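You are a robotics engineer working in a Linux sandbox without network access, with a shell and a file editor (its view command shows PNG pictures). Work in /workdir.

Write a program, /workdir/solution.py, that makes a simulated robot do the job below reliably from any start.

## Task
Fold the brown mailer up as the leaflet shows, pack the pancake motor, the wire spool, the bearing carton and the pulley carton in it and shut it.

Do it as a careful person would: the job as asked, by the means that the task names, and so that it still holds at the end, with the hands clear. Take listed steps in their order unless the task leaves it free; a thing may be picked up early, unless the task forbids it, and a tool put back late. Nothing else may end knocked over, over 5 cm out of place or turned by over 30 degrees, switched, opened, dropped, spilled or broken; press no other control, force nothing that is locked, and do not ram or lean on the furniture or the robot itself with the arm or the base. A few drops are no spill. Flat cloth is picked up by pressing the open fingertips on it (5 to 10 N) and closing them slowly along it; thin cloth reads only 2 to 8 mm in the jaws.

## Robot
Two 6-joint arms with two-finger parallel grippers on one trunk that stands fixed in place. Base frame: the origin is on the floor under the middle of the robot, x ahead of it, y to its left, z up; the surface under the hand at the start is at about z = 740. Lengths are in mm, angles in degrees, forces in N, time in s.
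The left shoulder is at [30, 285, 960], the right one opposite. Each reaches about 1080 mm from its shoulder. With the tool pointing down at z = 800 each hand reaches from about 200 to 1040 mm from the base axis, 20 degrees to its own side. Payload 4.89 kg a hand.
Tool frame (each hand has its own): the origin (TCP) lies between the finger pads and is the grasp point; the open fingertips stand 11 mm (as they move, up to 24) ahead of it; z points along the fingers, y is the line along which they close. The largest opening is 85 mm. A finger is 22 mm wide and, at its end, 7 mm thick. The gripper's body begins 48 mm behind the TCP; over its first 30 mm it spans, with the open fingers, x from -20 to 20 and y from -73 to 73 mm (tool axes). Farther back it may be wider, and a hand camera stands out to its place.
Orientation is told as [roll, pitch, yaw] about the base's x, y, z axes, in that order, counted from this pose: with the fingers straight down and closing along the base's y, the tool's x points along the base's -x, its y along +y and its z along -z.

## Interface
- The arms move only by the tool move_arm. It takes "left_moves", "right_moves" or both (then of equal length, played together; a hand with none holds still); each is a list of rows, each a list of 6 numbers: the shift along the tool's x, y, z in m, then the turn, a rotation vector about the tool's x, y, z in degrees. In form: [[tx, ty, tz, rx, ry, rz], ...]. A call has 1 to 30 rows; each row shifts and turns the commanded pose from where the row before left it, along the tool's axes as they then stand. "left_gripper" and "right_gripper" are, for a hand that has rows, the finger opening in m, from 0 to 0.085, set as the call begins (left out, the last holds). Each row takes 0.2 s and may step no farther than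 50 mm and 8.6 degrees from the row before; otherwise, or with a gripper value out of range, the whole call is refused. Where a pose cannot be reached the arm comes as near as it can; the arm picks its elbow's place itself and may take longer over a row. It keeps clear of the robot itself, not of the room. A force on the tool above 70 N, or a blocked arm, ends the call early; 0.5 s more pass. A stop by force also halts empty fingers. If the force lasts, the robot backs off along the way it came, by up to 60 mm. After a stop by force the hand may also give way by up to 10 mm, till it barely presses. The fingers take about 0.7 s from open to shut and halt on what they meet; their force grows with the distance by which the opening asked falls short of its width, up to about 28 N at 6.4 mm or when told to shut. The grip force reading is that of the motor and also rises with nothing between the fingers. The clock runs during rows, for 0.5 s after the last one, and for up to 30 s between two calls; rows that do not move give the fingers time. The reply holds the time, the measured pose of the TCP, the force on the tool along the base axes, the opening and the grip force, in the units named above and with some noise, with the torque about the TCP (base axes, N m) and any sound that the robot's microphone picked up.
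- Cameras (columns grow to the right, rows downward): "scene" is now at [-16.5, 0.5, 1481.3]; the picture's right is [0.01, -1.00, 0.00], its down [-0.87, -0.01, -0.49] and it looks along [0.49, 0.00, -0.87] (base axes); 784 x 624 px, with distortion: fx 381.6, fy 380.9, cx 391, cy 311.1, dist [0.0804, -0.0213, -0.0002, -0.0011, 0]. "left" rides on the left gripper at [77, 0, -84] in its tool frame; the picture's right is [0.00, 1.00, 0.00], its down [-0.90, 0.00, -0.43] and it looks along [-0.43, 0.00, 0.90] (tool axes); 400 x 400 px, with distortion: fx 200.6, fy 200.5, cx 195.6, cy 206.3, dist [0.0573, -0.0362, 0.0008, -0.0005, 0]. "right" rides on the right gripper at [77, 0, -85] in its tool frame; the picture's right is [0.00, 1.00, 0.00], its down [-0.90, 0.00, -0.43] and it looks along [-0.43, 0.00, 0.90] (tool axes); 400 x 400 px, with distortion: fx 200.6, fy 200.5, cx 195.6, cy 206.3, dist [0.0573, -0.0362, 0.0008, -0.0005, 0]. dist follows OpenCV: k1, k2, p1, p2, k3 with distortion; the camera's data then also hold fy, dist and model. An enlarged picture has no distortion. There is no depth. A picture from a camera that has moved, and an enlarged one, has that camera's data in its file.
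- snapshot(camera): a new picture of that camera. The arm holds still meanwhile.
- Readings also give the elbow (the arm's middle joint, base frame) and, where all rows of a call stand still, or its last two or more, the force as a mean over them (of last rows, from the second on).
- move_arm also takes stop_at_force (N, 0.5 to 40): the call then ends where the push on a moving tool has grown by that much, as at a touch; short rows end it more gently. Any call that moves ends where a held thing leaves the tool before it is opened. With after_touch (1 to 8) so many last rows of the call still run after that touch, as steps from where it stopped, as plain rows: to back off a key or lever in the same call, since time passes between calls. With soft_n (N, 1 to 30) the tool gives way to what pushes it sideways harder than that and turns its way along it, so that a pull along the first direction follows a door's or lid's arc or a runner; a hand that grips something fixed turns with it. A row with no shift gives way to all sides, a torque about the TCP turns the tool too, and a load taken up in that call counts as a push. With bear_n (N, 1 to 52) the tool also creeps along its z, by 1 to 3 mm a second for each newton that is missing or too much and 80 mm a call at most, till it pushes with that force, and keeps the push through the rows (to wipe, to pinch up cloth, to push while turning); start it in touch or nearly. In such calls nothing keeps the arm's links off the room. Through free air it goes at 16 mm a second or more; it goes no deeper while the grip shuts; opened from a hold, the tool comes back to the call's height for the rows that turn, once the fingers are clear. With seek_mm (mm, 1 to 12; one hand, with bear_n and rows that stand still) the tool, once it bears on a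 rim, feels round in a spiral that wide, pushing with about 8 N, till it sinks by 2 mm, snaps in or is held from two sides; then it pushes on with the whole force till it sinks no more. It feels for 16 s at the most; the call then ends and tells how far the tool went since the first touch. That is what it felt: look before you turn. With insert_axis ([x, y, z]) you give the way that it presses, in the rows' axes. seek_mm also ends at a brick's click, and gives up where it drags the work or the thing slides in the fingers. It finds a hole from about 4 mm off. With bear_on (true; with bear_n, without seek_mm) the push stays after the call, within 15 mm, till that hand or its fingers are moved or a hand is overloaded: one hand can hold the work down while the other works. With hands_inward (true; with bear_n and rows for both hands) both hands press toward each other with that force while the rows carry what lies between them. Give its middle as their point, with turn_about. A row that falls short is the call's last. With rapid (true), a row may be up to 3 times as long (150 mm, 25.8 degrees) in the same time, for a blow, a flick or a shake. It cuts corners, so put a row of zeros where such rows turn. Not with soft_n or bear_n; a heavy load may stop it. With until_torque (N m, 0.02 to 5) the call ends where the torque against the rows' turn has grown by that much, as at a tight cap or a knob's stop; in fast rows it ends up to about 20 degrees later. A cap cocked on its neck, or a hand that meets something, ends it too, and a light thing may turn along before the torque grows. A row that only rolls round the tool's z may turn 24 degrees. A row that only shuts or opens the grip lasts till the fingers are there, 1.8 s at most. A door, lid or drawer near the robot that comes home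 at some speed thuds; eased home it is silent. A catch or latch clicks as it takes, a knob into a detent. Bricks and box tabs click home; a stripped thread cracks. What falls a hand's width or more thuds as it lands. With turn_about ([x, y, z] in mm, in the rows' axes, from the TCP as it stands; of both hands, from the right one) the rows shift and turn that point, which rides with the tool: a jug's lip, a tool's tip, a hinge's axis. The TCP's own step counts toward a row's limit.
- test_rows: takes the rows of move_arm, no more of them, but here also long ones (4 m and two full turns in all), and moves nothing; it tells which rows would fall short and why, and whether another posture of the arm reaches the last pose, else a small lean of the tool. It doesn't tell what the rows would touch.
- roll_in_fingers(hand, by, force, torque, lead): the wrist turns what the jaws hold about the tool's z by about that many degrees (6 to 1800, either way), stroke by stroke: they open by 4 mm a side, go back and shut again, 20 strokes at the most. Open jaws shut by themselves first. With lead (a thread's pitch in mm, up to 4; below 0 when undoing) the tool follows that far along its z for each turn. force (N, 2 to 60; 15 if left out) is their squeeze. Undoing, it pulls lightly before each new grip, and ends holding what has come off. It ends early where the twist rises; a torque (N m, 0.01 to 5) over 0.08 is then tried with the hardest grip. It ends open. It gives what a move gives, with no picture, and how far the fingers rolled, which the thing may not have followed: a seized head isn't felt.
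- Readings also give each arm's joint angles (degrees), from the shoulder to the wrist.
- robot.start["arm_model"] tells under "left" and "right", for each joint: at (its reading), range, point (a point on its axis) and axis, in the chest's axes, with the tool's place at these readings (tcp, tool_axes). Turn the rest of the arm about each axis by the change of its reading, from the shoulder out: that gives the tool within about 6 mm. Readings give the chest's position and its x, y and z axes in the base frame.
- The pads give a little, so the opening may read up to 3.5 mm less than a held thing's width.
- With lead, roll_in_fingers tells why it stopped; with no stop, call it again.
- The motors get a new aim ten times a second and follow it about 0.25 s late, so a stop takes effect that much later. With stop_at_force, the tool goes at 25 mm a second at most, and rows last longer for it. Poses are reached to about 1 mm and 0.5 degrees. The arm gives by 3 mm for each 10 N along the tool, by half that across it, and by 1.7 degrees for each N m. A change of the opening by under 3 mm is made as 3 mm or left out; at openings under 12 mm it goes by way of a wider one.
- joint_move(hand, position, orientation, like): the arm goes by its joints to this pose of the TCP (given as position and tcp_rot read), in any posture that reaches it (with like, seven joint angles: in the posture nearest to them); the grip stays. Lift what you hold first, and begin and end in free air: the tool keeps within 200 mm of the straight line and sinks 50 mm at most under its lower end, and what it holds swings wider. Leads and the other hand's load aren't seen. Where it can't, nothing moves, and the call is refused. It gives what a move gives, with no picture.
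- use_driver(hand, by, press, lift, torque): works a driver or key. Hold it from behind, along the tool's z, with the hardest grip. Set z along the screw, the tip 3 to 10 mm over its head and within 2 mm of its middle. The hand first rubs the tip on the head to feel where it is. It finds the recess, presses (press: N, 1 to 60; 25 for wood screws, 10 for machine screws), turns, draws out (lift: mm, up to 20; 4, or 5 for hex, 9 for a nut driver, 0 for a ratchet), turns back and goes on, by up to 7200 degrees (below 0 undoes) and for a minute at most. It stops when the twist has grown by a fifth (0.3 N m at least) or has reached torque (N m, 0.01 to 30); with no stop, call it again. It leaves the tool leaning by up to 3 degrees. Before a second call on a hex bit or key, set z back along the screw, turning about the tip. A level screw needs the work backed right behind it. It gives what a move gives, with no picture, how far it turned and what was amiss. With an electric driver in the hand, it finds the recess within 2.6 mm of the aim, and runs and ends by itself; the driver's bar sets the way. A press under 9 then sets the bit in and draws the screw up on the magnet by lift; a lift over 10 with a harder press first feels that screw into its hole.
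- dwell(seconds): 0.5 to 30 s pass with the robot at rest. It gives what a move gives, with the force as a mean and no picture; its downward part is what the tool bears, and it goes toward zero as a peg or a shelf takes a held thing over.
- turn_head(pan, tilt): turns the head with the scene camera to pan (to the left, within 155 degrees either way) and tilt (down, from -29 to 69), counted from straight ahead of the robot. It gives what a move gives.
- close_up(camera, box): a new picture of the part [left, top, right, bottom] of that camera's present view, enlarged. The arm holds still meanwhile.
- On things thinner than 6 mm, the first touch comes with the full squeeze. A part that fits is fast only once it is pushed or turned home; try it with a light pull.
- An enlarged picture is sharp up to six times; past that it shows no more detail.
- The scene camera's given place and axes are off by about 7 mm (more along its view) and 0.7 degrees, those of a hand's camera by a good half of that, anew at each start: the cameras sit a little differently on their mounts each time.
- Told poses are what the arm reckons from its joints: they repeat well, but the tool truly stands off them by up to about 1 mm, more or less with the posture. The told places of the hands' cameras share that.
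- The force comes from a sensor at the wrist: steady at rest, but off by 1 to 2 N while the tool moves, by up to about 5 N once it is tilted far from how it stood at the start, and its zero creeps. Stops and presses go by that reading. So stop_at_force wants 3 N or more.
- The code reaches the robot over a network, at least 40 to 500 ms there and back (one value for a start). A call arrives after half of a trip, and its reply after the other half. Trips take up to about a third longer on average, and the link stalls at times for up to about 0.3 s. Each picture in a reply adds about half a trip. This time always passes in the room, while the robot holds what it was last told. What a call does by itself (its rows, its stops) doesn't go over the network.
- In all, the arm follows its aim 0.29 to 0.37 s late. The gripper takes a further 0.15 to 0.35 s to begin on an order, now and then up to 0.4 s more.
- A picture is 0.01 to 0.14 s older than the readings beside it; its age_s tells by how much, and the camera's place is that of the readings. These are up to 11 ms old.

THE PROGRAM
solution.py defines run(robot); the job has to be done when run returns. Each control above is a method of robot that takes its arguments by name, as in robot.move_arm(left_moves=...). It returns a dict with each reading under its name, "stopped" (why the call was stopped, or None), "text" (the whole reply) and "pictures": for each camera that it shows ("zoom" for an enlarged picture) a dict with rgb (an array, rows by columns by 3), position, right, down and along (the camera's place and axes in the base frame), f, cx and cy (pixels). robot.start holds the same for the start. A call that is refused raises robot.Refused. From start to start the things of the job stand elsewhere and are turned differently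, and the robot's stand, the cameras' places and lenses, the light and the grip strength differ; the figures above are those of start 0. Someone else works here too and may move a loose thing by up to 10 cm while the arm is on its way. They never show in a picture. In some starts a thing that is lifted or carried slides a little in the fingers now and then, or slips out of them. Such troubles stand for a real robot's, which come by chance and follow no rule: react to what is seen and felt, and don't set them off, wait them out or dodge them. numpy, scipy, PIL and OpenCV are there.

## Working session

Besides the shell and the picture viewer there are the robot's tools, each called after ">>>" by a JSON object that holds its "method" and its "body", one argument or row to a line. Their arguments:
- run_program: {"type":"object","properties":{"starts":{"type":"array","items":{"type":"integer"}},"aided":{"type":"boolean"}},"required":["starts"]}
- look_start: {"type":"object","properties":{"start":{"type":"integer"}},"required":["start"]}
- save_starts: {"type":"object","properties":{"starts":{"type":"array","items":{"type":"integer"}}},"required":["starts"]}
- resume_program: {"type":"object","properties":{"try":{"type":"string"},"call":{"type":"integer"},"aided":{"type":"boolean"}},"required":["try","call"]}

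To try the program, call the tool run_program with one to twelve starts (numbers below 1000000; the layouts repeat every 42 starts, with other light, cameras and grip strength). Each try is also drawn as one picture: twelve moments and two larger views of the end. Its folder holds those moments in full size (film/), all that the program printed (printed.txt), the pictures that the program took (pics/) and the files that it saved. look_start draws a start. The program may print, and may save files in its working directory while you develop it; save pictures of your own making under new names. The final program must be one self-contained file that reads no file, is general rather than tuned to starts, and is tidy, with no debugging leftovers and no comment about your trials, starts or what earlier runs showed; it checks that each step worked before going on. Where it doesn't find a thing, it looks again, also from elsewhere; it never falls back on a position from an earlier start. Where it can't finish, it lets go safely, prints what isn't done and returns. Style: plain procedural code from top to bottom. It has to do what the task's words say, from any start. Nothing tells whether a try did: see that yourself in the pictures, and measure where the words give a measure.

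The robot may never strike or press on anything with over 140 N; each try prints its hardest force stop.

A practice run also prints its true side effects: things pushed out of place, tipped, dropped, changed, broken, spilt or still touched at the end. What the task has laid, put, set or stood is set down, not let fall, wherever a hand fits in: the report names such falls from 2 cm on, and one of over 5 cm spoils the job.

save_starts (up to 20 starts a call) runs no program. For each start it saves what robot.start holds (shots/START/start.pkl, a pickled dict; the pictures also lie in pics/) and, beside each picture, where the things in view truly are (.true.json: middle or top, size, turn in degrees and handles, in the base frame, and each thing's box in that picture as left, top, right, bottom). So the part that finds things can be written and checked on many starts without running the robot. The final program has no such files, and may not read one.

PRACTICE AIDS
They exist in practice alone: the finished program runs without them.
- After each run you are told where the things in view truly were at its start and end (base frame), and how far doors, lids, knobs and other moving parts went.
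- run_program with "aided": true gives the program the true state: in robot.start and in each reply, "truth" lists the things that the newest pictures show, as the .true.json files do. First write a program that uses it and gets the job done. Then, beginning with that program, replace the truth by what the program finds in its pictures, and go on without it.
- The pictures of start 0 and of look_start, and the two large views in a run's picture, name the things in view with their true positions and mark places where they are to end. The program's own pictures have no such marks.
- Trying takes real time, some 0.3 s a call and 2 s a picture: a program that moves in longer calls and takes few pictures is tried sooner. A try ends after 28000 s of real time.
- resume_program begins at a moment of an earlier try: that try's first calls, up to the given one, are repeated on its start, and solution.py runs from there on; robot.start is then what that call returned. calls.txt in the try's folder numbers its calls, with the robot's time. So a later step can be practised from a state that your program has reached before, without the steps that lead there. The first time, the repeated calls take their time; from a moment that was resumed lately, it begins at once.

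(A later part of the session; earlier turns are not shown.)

```bash
cd /workdir && cat m2.py
```

```text
# ---------------------------------------------------------------- folding

def hold(hand, point, cam, lean, newton=38, above=(0, 0, 100), top=3):
    """Press the mailer down with the shut fingers, after a last look at it."""
    def touch():
        return at((*point, top + bulge((0, 0, -1), cam, lean)), cam, lean)

    go({hand: moved(touch(), above)}, {hand: 0})
    if above[2] >= 70:
        look(hand)
    go({hand: [moved(touch(), above), moved(touch(), (0, 0, 6))]})
    idle = force(hand)
    c, s = cs(lean[1])
    give = -vec(*(cs(lean[0]) * s * c * .13), .3 * c * c + .17 * s * s)  # the arm's, per newton
    go({hand: moved(touch(), give * newton)}, step=5)
    for _ in range(2):
        lacking = newton - (force(hand) - idle)[2]
        if lacking > 5:
            shift(hand, give * lacking, step=5)
    require(newton - 15 < (force(hand) - idle)[2] < newton + 20, 'the hand did not come down on the mailer')


def meet_edge(hand, finger, length, out, newton):
    """Set a finger on the table beside a flat flap and press its pad against the edge.

    Gives the force reading in free air and the distance from the crease at which the pad presses as asked.
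    """
    go({hand: [finger(0, length + 8, behind=-70), finger(0, length + 8, behind=-5)]})
    idle = force(hand)
    go({hand: finger(0, length + 6, behind=2.8)}, step=3)
    depth = 2.8 - np.clip(((force(hand) - idle)[2] - 2) / 3.2, -.7, 2)
    radius, lacking = length, 6
    for _ in range(6):
        radius -= np.clip(lacking / 2.8, -2.5, 2.5)
        go({hand: finger(0, radius, behind=depth)}, step=3)
        lacking = newton - (force(hand) - idle)[:2] @ cs(out)
        if abs(lacking) < 2:
            break
    require(lacking < 5, 'the finger missed the edge of the flap')
    return idle, radius


def lift(hand, crease, out, length, cam):
    """Raise a flat flap by rubbing a pad up its edge, then hook the fingertip under it.

    Gives the function that places this fingertip by the flap's angle and the distance from its crease.
    """
    def finger(angle, radius, behind=2, lower=0):
        return at(arc(crease, out, angle, radius, behind) - (0, 0, lower), cam, (out, 4.5), pad(cam, out, 60))

    go({hand: finger(0, length + 8, -90)}, {hand: 60})
    look(hand)
    idle, radius = meet_edge(hand, finger, length, out, 12.5)
    for angle in (10, 20, 30, 40):
        go({hand: [finger(angle - 5, radius), finger(angle, radius)]}, step=5)
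        push = (force(hand) - idle) @ vec(*(cs(out) * cs(angle)[0]), cs(angle)[1])
        if push < 2:
            break
        radius += np.clip((push - 12.5) / 3.5, -2, 2)
    require(angle == 40, 'the pad slipped off the edge of the flap')
    go({hand: [finger(angle, length + 6), finger(angle / 2, length + 10), finger(0, length + 8, 0)]}, step=20)
    go({hand: [finger(a, length - 3, 1.5, 9) for a in (12, 24, 36, 48, 60)] + [finger(70, length - 3, 1.5, 15)]}, step=9)
    return finger


def pinch(hand):
    go({}, {hand: 0}, wait=3)
    require(1.5 < gap(hand) < 8, 'the fingers missed the card')


def lies_at(goal):
    return np.all(np.abs(np.subtract(box_frame(), goal)) < (15, 15, 7))


def slide_blank():
    """If the front flap lies too near the robot, slide the blank with open fingers astride each wing."""
    def astride(hand, w, frame=None):
        return at((125 * SIDE[hand], 170, w), -90 + 90 * SIDE[hand], spot=(0, 0, tip(84)), frame=frame)

    x, y = at((50, -134, 0), 0)[:2]
    if x > 222 and y < 190:
        return
    go({hand: astride(hand, 110) for hand in HANDS}, dict.fromkeys(HANDS, 84))
    look(R)
    go({hand: [astride(hand, 110), astride(hand, 7)] for hand in HANDS})
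    go({hand: astride(hand, 0) for hand in HANDS}, step=4)
    frames = [(*FLAT[:2], yaw) for yaw in np.linspace(S['box']['yaw'], FLAT[2], 7)]
    go({hand: [astride(hand, 0, frame) for frame in frames] for hand in HANDS}, step=12)
    S['box'].update(zip(('x', 'y', 'yaw'), FLAT))
    go({hand: astride(hand, 110) for hand in HANDS})
    look(R)
    require(lies_at(FLAT), 'the blank did not follow the fingers')


def fold_front():
    def pusher(angle):
        upright = arc((50, -56.5), -90, angle, 58, 1.5) - (0, 0, 12)
        return at(upright if angle <= 90 else arc((50, -56.5), -90, angle, 46, 1.5), 0, (0, 6), flank(0, 90))

    S['doubts'] = {'front': (0, 100)}
    park(R)
    hold(L, (-25, 20), -180, (110, 25))
    if S['box']['front'] < 25:
        finger = lift(R, (35, -56.5), -90, 58, 0)
        go({R: [finger(45, 58, 1.5, 9), finger(20, 68, 1.5), finger(20, 68, 1.5, -50)]}, step=30)
    go({R: [moved(pusher(28), (0, -14, 50)), moved(pusher(28), (0, -14, 0))]}, {R: 0})
    go({R: [pusher(angle) for angle in np.linspace(28, 174, 13)]}, step=14)
    dwell(6)
    go({R: [pusher(angle) for angle in (150, 125, 100, 80)] + [moved(pusher(80), (0, -5, 60))]})
    shift(L, (0, 0, 100))
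    park(L)
    expect({'front': 91}, 4)
    expect({'left front ear': -44, 'right front ear': -44}, 10)
    go({R: at((35, -56.5, 130), 0)}, {R: 40})
    verify(R, 80, 'the front wall did not stay up')


def carry(goal):
    """Slide the mailer by its front wall to a place on the table."""
    S['doubts'] = {}
    if S['holder']:
        let_go()
    go({R: at((35, -56.5, 130), 0)}, {R: 40})
    look(R)
    go({R: [at((35, -56.5, 90), 0), at((35, -56.5, 28), 0)]})
    pinch(R)
    shift(R, (0, 0, 2))
    go({R: [at((35, -56.5, w), 0, frame=goal) for w in (30, 28)]}, step=20)
    S['box'].update(zip(('x', 'y', 'yaw'), goal))
    go({}, {R: 40}, wait=2)
    go({R: at((35, -56.5, 130), 0)})
    look(R)
    require(lies_at(goal), 'the mailer slid from the fingers')


def raise_lid():
    """Take the tuck flap and pull the lid and the back wall up by it."""
    def by_tuck(angle):
        return at(arc((-15, 56.5), 90, angle, 167.5 - 4.5 * min(1, angle / 25)) + (0, 0, 20), -180)

    hold(R, (30, 135), 0, (-50, 27))
    lift(L, (-15, 224), 90, 52, -180)
    go({L: at((-15, 224, 21.5), -180)}, {L: 0}, step=6, wait=2)
    pinch(L)
    shift(R, (0, 0, 50))
    go({R: at((10, 20, 80), -60, (-75, 20))})
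    hold(R, (10, -16), -90, (-75, 18), above=(0, 0, 40))
    go({L: [by_tuck(angle) for angle in np.linspace(8, 89, 8)]}, step=15)
    dwell(4)
    held = gap(L) > 1.5
    go({L: [by_tuck(70), by_tuck(50)]}, step=25)
    go({}, {L: 60}, wait=2)
    shift(L, (0, 0, 45))
    require(held, 'the tuck flap slid from the fingers')


def fold_back():
    """Push the back wall far over from behind; the holding hand bends the lid back on the way."""
    def behind(v, w, lean):
        return at((-5, v, w), -180, (90, lean), flank(-180, -90))

    def pusher(angle):
        return behind(*arc((0, 56.5), 90, angle, 49, 1.5)[1:], 48)

    S['doubts'] = {'back': (0, 100)}
    if S['box']['back'] < 50:
        raise_lid()
    else:
        hold(R, (10, -16), -90, (-75, 18))
    go({L: [behind(215, 195, 10), behind(205, 130, 30), behind(150, 55, 48), behind(112, 28, 48)]}, {L: 0})
    go({L: [pusher(angle) for angle in range(38, 147, 12)]}, step=12)
    go({L: [pusher(angle) for angle in (156, 166, 177)]}, step=5)
    dwell(6)
    go({L: [pusher(angle) for angle in (150, 125, 100, 75)] + [behind(150, 60, 45), behind(200, 100, 40)]}, step=25)
    go({R: [moved(S['cmd'][R], (3, -8, 40)), moved(S['cmd'][R], (40, -20, 90)), at((120, -30, 150), -60, (-30, 10))]}, step=25)
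    go({L: at((-140, 190, 220), -150, (120, 25)), R: at((60, -70, 150), 0)}, {R: 40})
    expect({'back': 92}, 4)
    expect({'lid': -34, 'tuck': 8}, 6)
    expect({'left back ear': -42, 'right back ear': -42}, 10)
    verify(R, 84, 'the back wall did not stay up')


def hold_base(hand, other):
    """Unless this hand does so already, let it hold the base down in the box while the other goes to a pose."""
    su = SIDE[hand]
    if S['holder'] == (hand, 'base'):
        return
    if S['holder']:
        shift(S['holder'][0], (0, 0, 120))
    go({OTHER[hand]: other, hand: at((55 * su, 0, 130), -90 + 90 * su, (90 - 90 * su, 10))})
    hold(hand, (45 * su, 0), -90 + 90 * su, (90 - 90 * su, 14), above=(0, 0, 120))
    S['holder'] = hand, 'base'


def sweep_ear(hand, sv):
    su = SIDE[hand]

    def finger(angle, back=0, raised=False):
        c, s = cs(angle)
        along, inward = vec(su * c, -sv * s, 0), vec(-su * s, -sv * c, 0)
        toward = su * (np.interp(angle, (-60, 20), (54, 45) if sv > 0 else (36, 30))), sv * np.interp(angle, (0, 150), (4, -16))
        lean = np.degrees(np.arctan2(toward[1], toward[0])), np.hypot(*toward)
        crease = vec(su * 90, sv * 57.5, np.interp(angle, (0, 80, 155), (14, 23, 13)) if raised else 13)
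        return at(crease + 38 * along - (1.5 + bulge(inward, -90, lean)) * inward, -90, lean, (0, 0, 24 + back))

    go({hand: [moved(finger(-62, back), (0, 18 if sv > 0 else -8, 0)) for back in (75, 0)] + [finger(-62)]}, {hand: 0})
    go({hand: [finger(angle, raised=True) for angle in np.linspace(-50, 155, 15)]}, step=14)
    dwell(5)
    go({hand: [finger(angle) for angle in (130, 105, 80, 65)] + [finger(65, 110)]}, step=25)


def fold_ears(hand):
    su = SIDE[hand]
    S['doubts'] = {hand + ' back ear': (-48, 88), hand + ' front ear': (-48, 88)}
    hold_base(OTHER[hand], at((220 * su, 105, 120), -100, (90 - 90 * su, 45)))
    sweep_ear(hand, 1)
    sweep_ear(hand, -1)
    expect(dict.fromkeys(S['doubts'], 88))
    go({hand: at((190 * su, 0, 120), -90)}, {hand: 50})
    verify(hand, 60, 'an ear did not stay in')


def side_pad(hand, point, lean, opening=50):
    """The pose with the outer finger's pad at a point (distance from the middle, ..., height) beside the box."""
    su = SIDE[hand]
    return at((su * point[0], 0, point[-1]), -90, (90 - 90 * su, lean), pad(-90, 90 - 90 * su, opening))


def raise_side(hand):
    """Lift a side flap's end, scoop the flap upright and start the crease at the top of its wall."""
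    su, length = SIDE[hand], 120.2

    def flap(angle, radius, lean=4.5, behind=2):
        return side_pad(hand, arc((93.3, 0), 0, angle, radius, behind), lean)

    def end(angle, more=0):
        return side_pad(hand, arc((155, 0), 0, angle, radius - 61.7 + more, 2), 4.5 + angle / 3)

    def top(angle, distance, lean):
        return side_pad(hand, arc((93.3, 0), 0, angle, distance, 1.5) + (0, 0, 58), lean)

    S['doubts'] = {hand + ' outer': (0, 80)}
    hold_base(OTHER[hand], at((215 * su, 0, 110), -90))
    go({hand: flap(0, length + 8, behind=-90)}, {hand: 50})
    _, radius = meet_edge(hand, flap, length, 90 - 90 * su, 9)
    go({hand: [end(angle, -angle / 30) for angle in range(7, 43, 7)]}, step=5, wait=5)
    go({hand: [end(36, 3), end(28, 10), flap(3, length + 10, 15), flap(0, length + 8, 20, -1.5)]}, step=15)
    go({hand: [flap(0, radius, 24, -2), flap(5, radius - 2, 36), flap(12, radius - 5, 48)]}, step=6)
    go({hand: [flap(20, radius - 8, 52), flap(30, radius - 16, 52)]}, step=8)
    go({hand: [flap(45, 92, 50), flap(65, 84, 45), flap(80, 82, 45), flap(93, 82, 45)]}, step=12)
    go({hand: [top(110, 25, 40), top(130, 26, 30), top(150, 27, 15), top(170, 29, 2)]}, step=7)
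    dwell(3)
    go({hand: [top(150, 28, 10), top(120, 32, 20), flap(75, 92, 30), flap(60, 100, 35), side_pad(hand, (175, 125), 45)]}, step=20)
    expect({hand + ' outer': 52, hand + ' top': 30, hand + ' inner': 10}, 6)
    verify(hand, 35, 'the side flap did not come up')


def roll_side(hand):
    """Roll the inner wall over the ears between the two fingers, then press its tabs into their slots."""
    su, walls = SIDE[hand], (hand + ' outer', hand + ' top', hand + ' inner')

    def fingers(u, w, lean, opening=40):
        return side_pad(hand, (u, w), lean, opening)

    S['doubts'], S['clicks'] = {hand + ' outer': (30, 90)}, 0
    hold_base(OTHER[hand], fingers(190, 125, 45))
    go({hand: [fingers(190, 80, 55), fingers(175, 45, 60)]}, {hand: 40})
    go({hand: [fingers(130, 45, 60), fingers(110, 45, 60), fingers(95, 45, 58)]}, step=12)
    go({hand: [fingers(94, 44, 25), fingers(94, 40, 10), fingers(94.5, 30, 0)]}, step=6)
    expect(dict(zip(walls, (89.5, 60, 90))), 15)
    go({hand: fingers(94.5, 16, 0, 27)}, {hand: 27}, step=6)
    go({hand: [fingers(94.8, 18, 0, 20), fingers(94.8, 20, 0, 14), fingers(94.8, 22, 0, 9), fingers(94.8, 24, 0, 9)]}, {hand: 0}, step=6, wait=2)
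    require(gap(hand) < 12, 'the inner wall jammed')
    go({hand: fingers(94.8, 8, 0, 9)}, step=4)
    go({}, {hand: 30}, wait=1)
    go({hand: [at((su * 88, 0, 100), -90), at((su * 130, 0, 140), -90)]})
    verify(hand, 80, 'the tabs missed their slots')
    go({hand: at((su * 88, 0, 70), -90)}, {hand: 0}, wait=2)
    for depth in (49, 42):
        go({hand: at((su * 88, 0, depth), -90)}, step=4, wait=3)
        if S['clicks'] > 1:
            break
    go({hand: [at((su * 88, 0, 100), -90), at((su * 130, 0, 140), -90)]})
    require(S['clicks'], 'the tabs did not click in')
    expect(dict(zip(walls, (89.5, 93, 87))))


# ---------------------------------------------------------------- packing

# name: height, place in the box, camera's side, height of the fingertips, lean toward the front
ITEMS = {
    'wire spool': (18, (2, 24), -90, 6, 16),
    'bearing carton': (18, (2, -21), -90, 6, 0),
    'pancake motor': (27, (-49, 0), 0, 10, 0),
    'pulley carton': (20, (50, 0), 0, 7, 0),
}


def spot_items(view):
    """The spares that a hand's camera shows in full, by name: frame along the long side, footprint, height of the floor."""
    red, blue = view['red'], view['blue']
    colours = {'bearing carton': (blue > .33) & (red < .1), 'pulley carton': (red + blue < -.22) & (red > .1),
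               'wire spool': (red > .6) & (blue > 0)}
    mask = (~view['mat'] & ~view['card'] & (view['light'] > .25)).astype(np.uint8)
    for colour in colours.values():
        for contour in cv2.findContours(colour.astype(np.uint8), cv2.RETR_EXTERNAL, cv2.CHAIN_APPROX_SIMPLE)[0]:
            cv2.fillConvexPoly(mask, cv2.convexHull(contour), 1)
    mask = cv2.morphologyEx(cv2.morphologyEx(mask, cv2.MORPH_CLOSE, np.ones((3, 3))), cv2.MORPH_OPEN, np.ones((5, 5)))
    found = {}
    for contour in cv2.findContours(mask[:228], cv2.RETR_EXTERNAL, cv2.CHAIN_APPROX_NONE)[0]:
        if contour.min() < 1 or np.any(contour.max(axis=(0, 1)) > (398, 226)):
            continue
        body = cv2.fillConvexPoly(np.zeros_like(mask), cv2.convexHull(contour), 1)
        around = cv2.dilate(body, np.ones((25, 25))) > body
        outline = cv2.convexHull(unproject(view, contour, TABLE + 28).astype(np.float32))
        shares = {name: colour[body > 0].mean() for name, colour in colours.items()}
        name = max(shares, key=shares.get)
        if shares[name] < .05:
            name = 'wire spool' if cv2.contourArea(outline) < .87 * np.prod(cv2.minAreaRect(outline)[1]) else 'pancake motor'
        floor = 0 if view['card'][around].mean() < .35 else 3 if in_box(outline.mean(axis=(0, 1))) else 9
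        middle, size, yaw = cv2.minAreaRect(unproject(view, contour, TABLE + floor + ITEMS[name][0]).astype(np.float32))
        if 26 < max(size) < 66 and min(size) > (14 if name in colours else 24) and mask[body > 0].mean() > .85:
            found[name] = (*middle, yaw + 90 * (size[1] > size[0])), sorted(size, reverse=True), floor
    return found


def in_box(point):
    return np.all(np.abs(local(vec(*point, 0))[:2]) < (86, 56))


def overhead(point, heading, height=150):
    """The pose that has the right hand's camera straight above a point."""
    return vec(*(vec(*point) - 77 * cs(heading)), TABLE + height - 55, heading, 0, 0)


def find_item(name):
    """Look for a spare from several places, then view it from straight above, turned as it is to be taken."""
    cam = ITEMS[name][2]
    for spot in ((310, -180), (360, -30), (290, -280), (440, -200), (420, 190), (250, -80)):
        go({R: overhead(spot, -180, 250)}, {R: 85})
        for attempt in range(4):
            view = picture(R)
            item = spot_items(view).get(name)
            if not item:
                break
            (x, y, yaw), size, floor = item
            yaw = -90 if name == 'wire spool' else wrapped(yaw, -90, 90 if size[1] > .85 * size[0] else 180)
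            if attempt and np.hypot(*(view['position'][:2] - (x, y))) < 12:
                return (x, y, yaw), size, floor
            go({R: overhead((x, y), yaw + cam, 160)})
    raise RuntimeError(f'the {name} was not seen')


def pack(name):
    height, place, cam, depth, lean = ITEMS[name]

    def grasp(point, frame=None):
        return at(point, cam, (-90, lean), (0, 0, tip(width)), frame=frame)

    S['doubts'] = {}
    go({L: at((-200, -30, 150), -180, (180, 20)), R: at((200, -20, 150), -60)}, {L: 85})
    frame, size, floor = find_item(name)
    later = [item[1] for item in list(ITEMS.values())[list(ITEMS).index(name) + 1:]]
    if in_box(frame[:2]) and all(np.hypot(*(local(vec(*frame))[:2] - other)) > 42 for other in later):
        return
    width = size[cam == 0]
    go({R: [grasp((0, 0, floor + 65), frame), grasp((0, 0, floor + depth), frame)]}, {R: width + 18}, step=25)
    go({}, {R: width - 11}, wait=2)
    require(abs(gap(R) - width) < 8, 'the fingers missed it')
    width = S['load'] = gap(R)
    clear = depth + (72 if in_box(frame[:2]) else 45)
    go({R: [grasp((0, 0, clear), frame), grasp((185, -10, clear))]})
    look(L)
    go({R: [grasp((160, -10, depth + 74)), grasp((*place, depth + 74))]})
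    require(loaded(), 'it slipped from the fingers')
    go({R: grasp((*place, depth + 12))}, step=20)
    go({R: grasp((*place, depth + 2.5))}, step=4)
    S['load'] = None
    go({}, {R: width + 7}, wait=2)
    go({R: grasp((*place, 110))}, step=25)
    view = picture(R)
    top = np.array([at((place[0] + du, place[1] + dv, 3 + height), 0, spot=(0, 0, 0))[:3] for du in (-6, 0, 6) for dv in (-6, 0, 6)])
    require(sample(view['card'], project(view, top)).mean() < .5, 'it does not lie at its place')


# ---------------------------------------------------------------- shutting

def on_tuck(hand, opening, bend, distance):
    """The pose that has the tuck flap between the fingers, so far from its crease."""
    su, tilt = SIDE[hand], 90 - opening + bend
    point = on_lid(-45 * su, 109.5, 0, opening) + distance * vec(0, -cs(tilt)[1], cs(tilt)[0])
    return at(point, -90 + 90 * su, (90 - 90 * su, 22), tilt=tilt)


def hold_lid(hand):
    """Hold the open lid by its tuck flap, unless this hand does so already."""
    def over(distance):
        return on_tuck(hand, 180 - S['box']['back'] - S['box']['lid'], S['box']['tuck'], distance)

    if S['holder'] == (hand, 'lid'):
        return
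    go({hand: [over(110), over(75)]}, {hand: 70})
    look(hand)
    go({hand: [over(70), over(14)]}, step=25)
    pinch(hand)
    go({hand: on_tuck(hand, 107, 2, 10)}, step=3)
    S['holder'] = hand, 'lid'


def hold_wall():
    """Hold the box by pressing on its right wall, unless the right hand does so already."""
    if S['holder'] != (R, 'wall'):
        hold(R, (97.8, -15), 0, (0, 26), 28, (30, 0, 70), 54)
        S['holder'] = R, 'wall'


def fold_wing(hand):
    su, holder = SIDE[hand], OTHER[hand]
    lean = 90 - 90 * su, 68

    def finger(angle, back=0):
        c, s = cs(angle)
        along, inward = (on_lid(u, 0, n, 107) - on_lid(0, 0, 0, 107) for u, n in ((su * c, s), (-su * s, c)))
        point = on_lid(su * 82, 60, 0, 107) + 36 * along - (1.5 + bulge(inward, -90, lean, -17)) * inward
        return at(point, -90, lean, (0, 0, 24 + back), -17)

    S['doubts'] = {hand + ' wing': (0, 100)}
    go({holder: at((-150 * su, 90, 310), -90 - 90 * su, (90 + 90 * su, 22))})
    go({hand: at((250 * su, 90, 200), -90, (lean[0], 55))})
    hold_lid(holder)
    go({hand: [finger(-20, 90), finger(-20)]}, {hand: 0})
    go({hand: [finger(angle) for angle in np.linspace(-8, 166, 15)]}, step=12)
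    dwell(6)
    go({hand: [finger(angle) for angle in (140, 115, 90, 75)] + [finger(75, 90)]}, step=25)
    expect({hand + ' wing': 99})
    verify(hand, 60, 'the wing did not stay in')
    if holder == R:
        go({}, {R: 60}, wait=2)
        go({R: [on_tuck(R, 111, 5, 110), at((150, 100, 300), 0, (0, 22))]})
        S['holder'] = None


def fold_tuck():
    S['doubts'] = {'tuck': (0, 90)}
    hold_lid(L)
    hold_wall()
    go({L: [on_tuck(L, *angles, 14) for angles in ((112, 10), (122, 30), (130, 55), (134, 80), (134, 100), (134, 116))]}, step=12)
    dwell(5)
    held = gap(L) > 1.5
    go({L: [on_tuck(L, 128, 90, 14), on_tuck(L, 118, 64, 14)]}, step=15)
    go({}, {L: 30}, wait=2)
    go({L: on_tuck(L, 118, 64, 85)})
    expect({'lid': -24, 'tuck': 64}, 5)
    require(held, 'the tuck flap slid from the fingers')


def lower_lid():
    def finger(opening):
        return at(on_lid(0, 92, -1.5, opening), -180, (90, np.interp(opening, (40, 120), (0, 30))), flank(-180, -90))

    S['doubts'] = {'lid': (-24, 80)}
    hold_wall()
    go({L: [at((-30, 20, 290), -180, (180, 15)), at((-20, 150, 230), -180, (120, 15))]}, {L: 0})
    go({L: [finger(opening) for opening in (127, 115, 100, 88, 80)]}, step=20)
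    go({L: [finger(opening) for opening in (72, 64, 56)]}, step=8)
    go({L: [finger(opening) for opening in (48, 40, 30, 22)]}, step=15)
    dwell(4)
    go({L: [finger(35), finger(50), finger(65), moved(finger(65), (0, 15, 50))]}, step=25)
    expect({'lid': 35}, 6)
    verify(L, 15, 'the lid did not stay down')


def tuck_in():
    """With one fingertip on the lid and one on the tuck flap, steer the flap in behind the front wall; press it home."""
    def astride(opening, bend, back=0):
        tilt = 90 - opening + bend
        c, s = cs(tilt)
        point = on_lid(0, 109.5, 0, opening) + 30 * vec(0, -s, c) + 1.5 * vec(0, c, s)
        return at(point, -180, spot=pad(-180, -90, 52, back), tilt=np.degrees(np.arcsin(30 * cs(bend)[1] / 52)) - opening)

    S['doubts'] = {'lid': (20, 92), 'tuck': (50, 90)}
    hold_wall()
    go({L: astride(55, 60, 45)}, {L: 52}, wait=1)
    go({L: [astride(*angles) for angles in ((55, 60), (46, 62), (40, 70), (38, 85), (36, 100), (35, 118), (32, 120),
                                            (26, 118), (20, 114), (15, 108))]}, step=7)
    go({L: [at((0, v, w), -180, spot=pad(-180, 90, 52)) for v, w in ((-12, 74), (-20, 66), (-22, 58))]}, step=5)
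    go({L: at((0, -40, 95), -180)})
    go({}, {L: 0}, wait=2)
    go({L: at((0, -40, 54), -180)}, step=5)
    dwell(6)
    go({L: at((-20, -60, 150), -180)}, {L: 60})
    expect({'lid': 90, 'tuck': 88}, 2)
    verify(L, 80, 'the lid did not stay shut')


# ---------------------------------------------------------------- the job

STEPS = [
    ('find the mailer', find_mailer),
    ('bring the mailer within reach', slide_blank),
    ('fold the front wall up', fold_front),
    ('make room behind the mailer', carry, NEAR),
    ('fold the back wall up', fold_back),
    ('make room in front of the mailer', carry, FAR),
    ('fold the left ears in', fold_ears, L),
    ('fold the right ears in', fold_ears, R),
    ('raise the right side wall', raise_side, R),
    ('roll the right side wall in', roll_side, R),
    ('raise the left side wall', raise_side, L),
    ('roll the left side wall in', roll_side, L),
    ('bring the box within reach', carry, MIDDLE),
    *[('pack the ' + name, pack, name) for name in ITEMS],
    ('fold the left wing in', fold_wing, L),
    ('fold the right wing in', fold_wing, R),
    ('fold the tuck flap', fold_tuck),
    ('lower the lid', lower_lid),
    ('tuck the lid in', tuck_in),
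]


def begin(robot):
    S.update(robot=robot, reply=robot.start, holder=None, load=None, clicks=0, doubts={}, tint={},
             fix={camera: np.zeros(6) for camera in ('scene', *HANDS)},
             box={'x': 350, 'y': 150, 'yaw': -90, **dict.fromkeys(PANELS, 0)}, spread={'x': 10, 'y': 10, 'yaw': 4})
    S['cmd'] = {hand: measured(hand, -180) for hand in HANDS}


def let_go():
    """Set down what is carried, free both hands of the card, draw them back along their fingers and park them."""
    if loaded():
        spot, heading = at((185, -10, 0), 0)[:2], S['cmd'][R][3]
        go({R: [moved(S['cmd'][R], (0, 0, 80)), vec(*spot, TABLE + 110, heading, 0, 0), vec(*spot, TABLE + 45, heading, 0, 0)]})
        go({R: vec(*spot, TABLE + 28, heading, 0, 0)}, step=4)
    S['holder'] = S['load'] = None
    pinching = {hand: gap(hand) + 12 for hand in HANDS if 1.5 < gap(hand) < 50}
    if pinching:
        go({}, pinching, wait=2)
    go({h: S['cmd'][h] - vec(*attitude(S['cmd'][h])[:, 2], 0, 0, 0) * 90 for h in HANDS if S['cmd'][h][2] < PARK[h][2] + 60}, step=25)
    park(L, R)


def survey():
    """After a mishap, see from above how the mailer now stands."""
    go({R: at((60, -70, 250), -90)}, {R: 85})
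    look(R, S['doubts'])
    park(R)


def attempt(what, action, *arguments):
    try:
        action(*arguments)
        return True
    except (RuntimeError, S['robot'].Refused) as trouble:
        print(f'Trying to {what}: {trouble}.')
        return False


def run(robot):
    begin(robot)
    for number, step in enumerate(STEPS):
        for tries_left in reversed(range(TRIES)):
            if attempt(*step):
                break
            attempt('let go', let_go) or attempt('let go', let_go)
            if not tries_left:
                print('Not done: ' + '; '.join(what for what, *_ in STEPS[number:]) + '.')
                return
            if number:
                attempt('see how the mailer stands', survey)
    attempt('let go', let_go) or attempt('let go', let_go)
    print('The mailer is folded, packed and shut.')
```

```bash
cd /workdir && cat dev.py && cat mk.py && cat tmp/mv.py
```

```text
# ---- dev layer
import pickle, traceback
np.set_printoptions(suppress=True, precision=1, linewidth=200)
SHORT={'front wall':'front','back wall':'back','tuck flap':'tuck'}
def tname(n):
    n=n.replace('brown mailer ',''); n=SHORT.get(n,n)
    return n.replace('lid wing','wing').replace('outer wall','outer').replace('wall top','top').replace('inner wall','inner')
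def ab(n): return ''.join(w[0] for w in n.split()).upper() if ' ' in n else n
PACKS=('ws','bc','pm','pc')
class Spy:
    def __init__(s,r): s.r=r; s.start=r.start; s.Refused=r.Refused; s.truth=[]; s.log=open('moves.txt','w'); s.pics=[]
    def __getattr__(s,name):
        def f(**k):
            r=getattr(s.r,name)(**k); s.truth=r.get('truth') or s.truth
            if 'left_position' in r:
                S['reply']=r; t=f"{r['time_s']:.1f} {S.get('step')} {name[:4]}"
                for h in HANDS:
                    p=measured(h,0); t+=f" |{h[0]}{local(p[:3]+attitude(p)[:,2]*tip(r[h+'_opening']))} F{force(h)} o{gap(h):.1f}"
                ex=[l[:150] for l in r['text'].split('\n') if l.startswith(('stopped','heard')) or 'reach' in l]
                print(t,' '.join(f"{ab(tname(x['name']))}={x['now']:.0f}" for x in s.truth if abs(x.get('now',0))>1.5),' '.join(f"{ab(x['name'])}{local(vec(*x['centre']))}y{x['yaw']:.0f}t{x['tilt']:.0f}" for x in s.truth if x['name'] in ITEMS and S.get('step') in PACKS),ex or '',file=s.log,flush=True)
                if ex: LOG('  !!',r['time_s'],ex)
            else: s.pics.append(r['text'][-120:])
            return r
        return f
OUT=open('log.txt','w')
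def LOG(*a): print(*a,file=OUT,flush=True)
LOOKS=[]
_match=match
def match(view,doubts):
    prior=dict(S['box']); q,box=_match(view,doubts); T={tname(t['name']):t for t in S['robot'].truth}; m=T.get('brown mailer')
    s=f"  look#{len(S['robot'].pics)} q{q:.2f} d{vec(*[box[k]-prior[k] for k in ('x','y','yaw')])}"
    if m: s+=f" err{vec(box['x'],box['y'],box['yaw'])-(*m['centre'][:2],m['yaw'])}"
    for n in PANELS:
        if S['spread'].get(n) or n in (doubts or ()): s+=f" {ab(n)}={box[n]:.0f}"+(f"/{T[n]['now']:.0f}" if n in T else '')
    LOG(s); LOOKS.append(dict(n=len(S['robot'].pics),step=S.get('step'),prior=prior,spread=dict(S['spread']),doubts=doubts,fix=dict(S['fix']),truth=T,box=box,q=q)); pickle.dump(LOOKS,open('looks.pkl','wb'))
    return q,box
_spot=spot_items
def spot_items(view):
    f=_spot(view); T={t['name']:t for t in S['robot'].truth}; s=f"  spot#{len(S['robot'].pics)}"
    for n,(fr,size,floor) in f.items():
        if S['step'][:2].upper()!=ab(n): continue
        s+=f" {vec(*size)}f{floor}"
        if n in T: s+=f"e{vec(fr[0]-T[n]['centre'][0],fr[1]-T[n]['centre'][1],0 if n=='wire spool' else wrapped(fr[2]-T[n]['yaw'],0,90))}"
        else: s+=f"?{vec(*fr)}"
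    LOG(s); return f
def mark(name):
    pickle.dump((S['reply']['time_s'],{k:v for k,v in S.items() if k not in ('robot','reply')}),open(f'mark_{name}.pkl','wb'))
SHORTS=dict(zip([s[0] for s in STEPS],globals().get('NAMES') or 'find slide front near back far earsL earsR sideR rollR sideL rollL mid ws bc pm pc wingL wingR tuck lid shut'.split()))
SEEN={}
class Until(Exception): pass
_attempt=attempt
def attempt(what,action,*a):
    n=SHORTS.get(what) or what.split()[0]
    if S.get('step')==globals().get('UNTIL','') and n in SHORTS.values() and n!=S['step']: raise Until
    SEEN[n]=SEEN.get(n,0)+1; S['step']=n; mark(n+(str(SEEN[n]) if SEEN[n]>1 else '')); LOG('==',n,round(S['reply']['time_s']))
    def f(*a):
        try: action(*a)
        except RuntimeError as e:
            LOG('  FAIL',e,[f'{t.name}:{t.lineno}' for t in traceback.extract_tb(e.__traceback__)][1:-1]); picture('scene'); raise
    r=_attempt(what,f,*a)
    if n=='find': LOG('  fix',S['fix'][L],S['fix'][R])
    return r
_run,_begin=run,begin
def begin(robot):
    _begin(robot)
    if RESUME: S.update(pickle.loads(RESUME[1])[1]); S['step']=None
def run(robot):
    if RESUME: STEPS[:]=[('',lambda:0)]*(RESUME[0]!='find')+STEPS[list(SHORTS.values()).index(RESUME[0].rstrip('23')):]; SHORTS['']='resume'
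    try: _run(Spy(robot))
    except Until: picture('scene')
#!/usr/bin/env python3
"""mk.py file.py [run mark] : builds solution.py; with run+mark prints the resume call"""
import sys,glob,pickle,re
src=''.join(open('/workdir/'+f).read()+'\n' for f in sys.argv[1].split(','))
res='RESUME = None\n'
if len(sys.argv)>2:
    d=glob.glob(f'/workdir/runs/'+(sys.argv[2] if '_' in sys.argv[2] else f'{int(sys.argv[2]):03d}_*'))[0]
    b=open(f'{d}/mark_{sys.argv[3]}.pkl','rb').read();t=pickle.loads(b)[0]
    L=[l.split() for l in open(d+'/calls.txt') if l[0].isdigit()]
    c=min((l for l in L if l[3] in ('move_arm','dwell')),key=lambda l:abs(float(l[1])-t))
    print('resume',d.split('/')[-1],'call',c[0],'t',t,c[1])
    res=f'RESUME = ({sys.argv[3]!r}, {b!r})\n'
open('/workdir/solution.py','w').write(res+src)
#!/usr/bin/env python3
"""mv.py RUN step hands keys [slice]"""
import re,sys,glob
d=glob.glob('/workdir/runs/'+sys.argv[1])[0]
L=[l for l in open(d+'/moves.txt') if len(l.split())>2 and re.fullmatch(sys.argv[2],l.split()[1])]
if len(sys.argv)>5: L=eval('L['+sys.argv[5]+']')
for l in L:
    t=' '.join(re.sub(r'\s+',' ',re.search(r'\|'+h+r'\[.*? o[\d.]+',l)[0]).replace('[ ','[') for h in sys.argv[3])
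    its=re.findall(r'[A-Z][A-Z]\[[^\]]*\]y-?\d+t\d+',l)
    print(l.split()[0],t,' '.join(sorted(x for x in l.split() if re.match('('+sys.argv[4]+')=',x))),*[i for i in its if re.match(sys.argv[4],i)],l[l.find("['"):][:60].strip() if "['" in l else l[l.find('["'):][:60].strip() if '["' in l else '')
```

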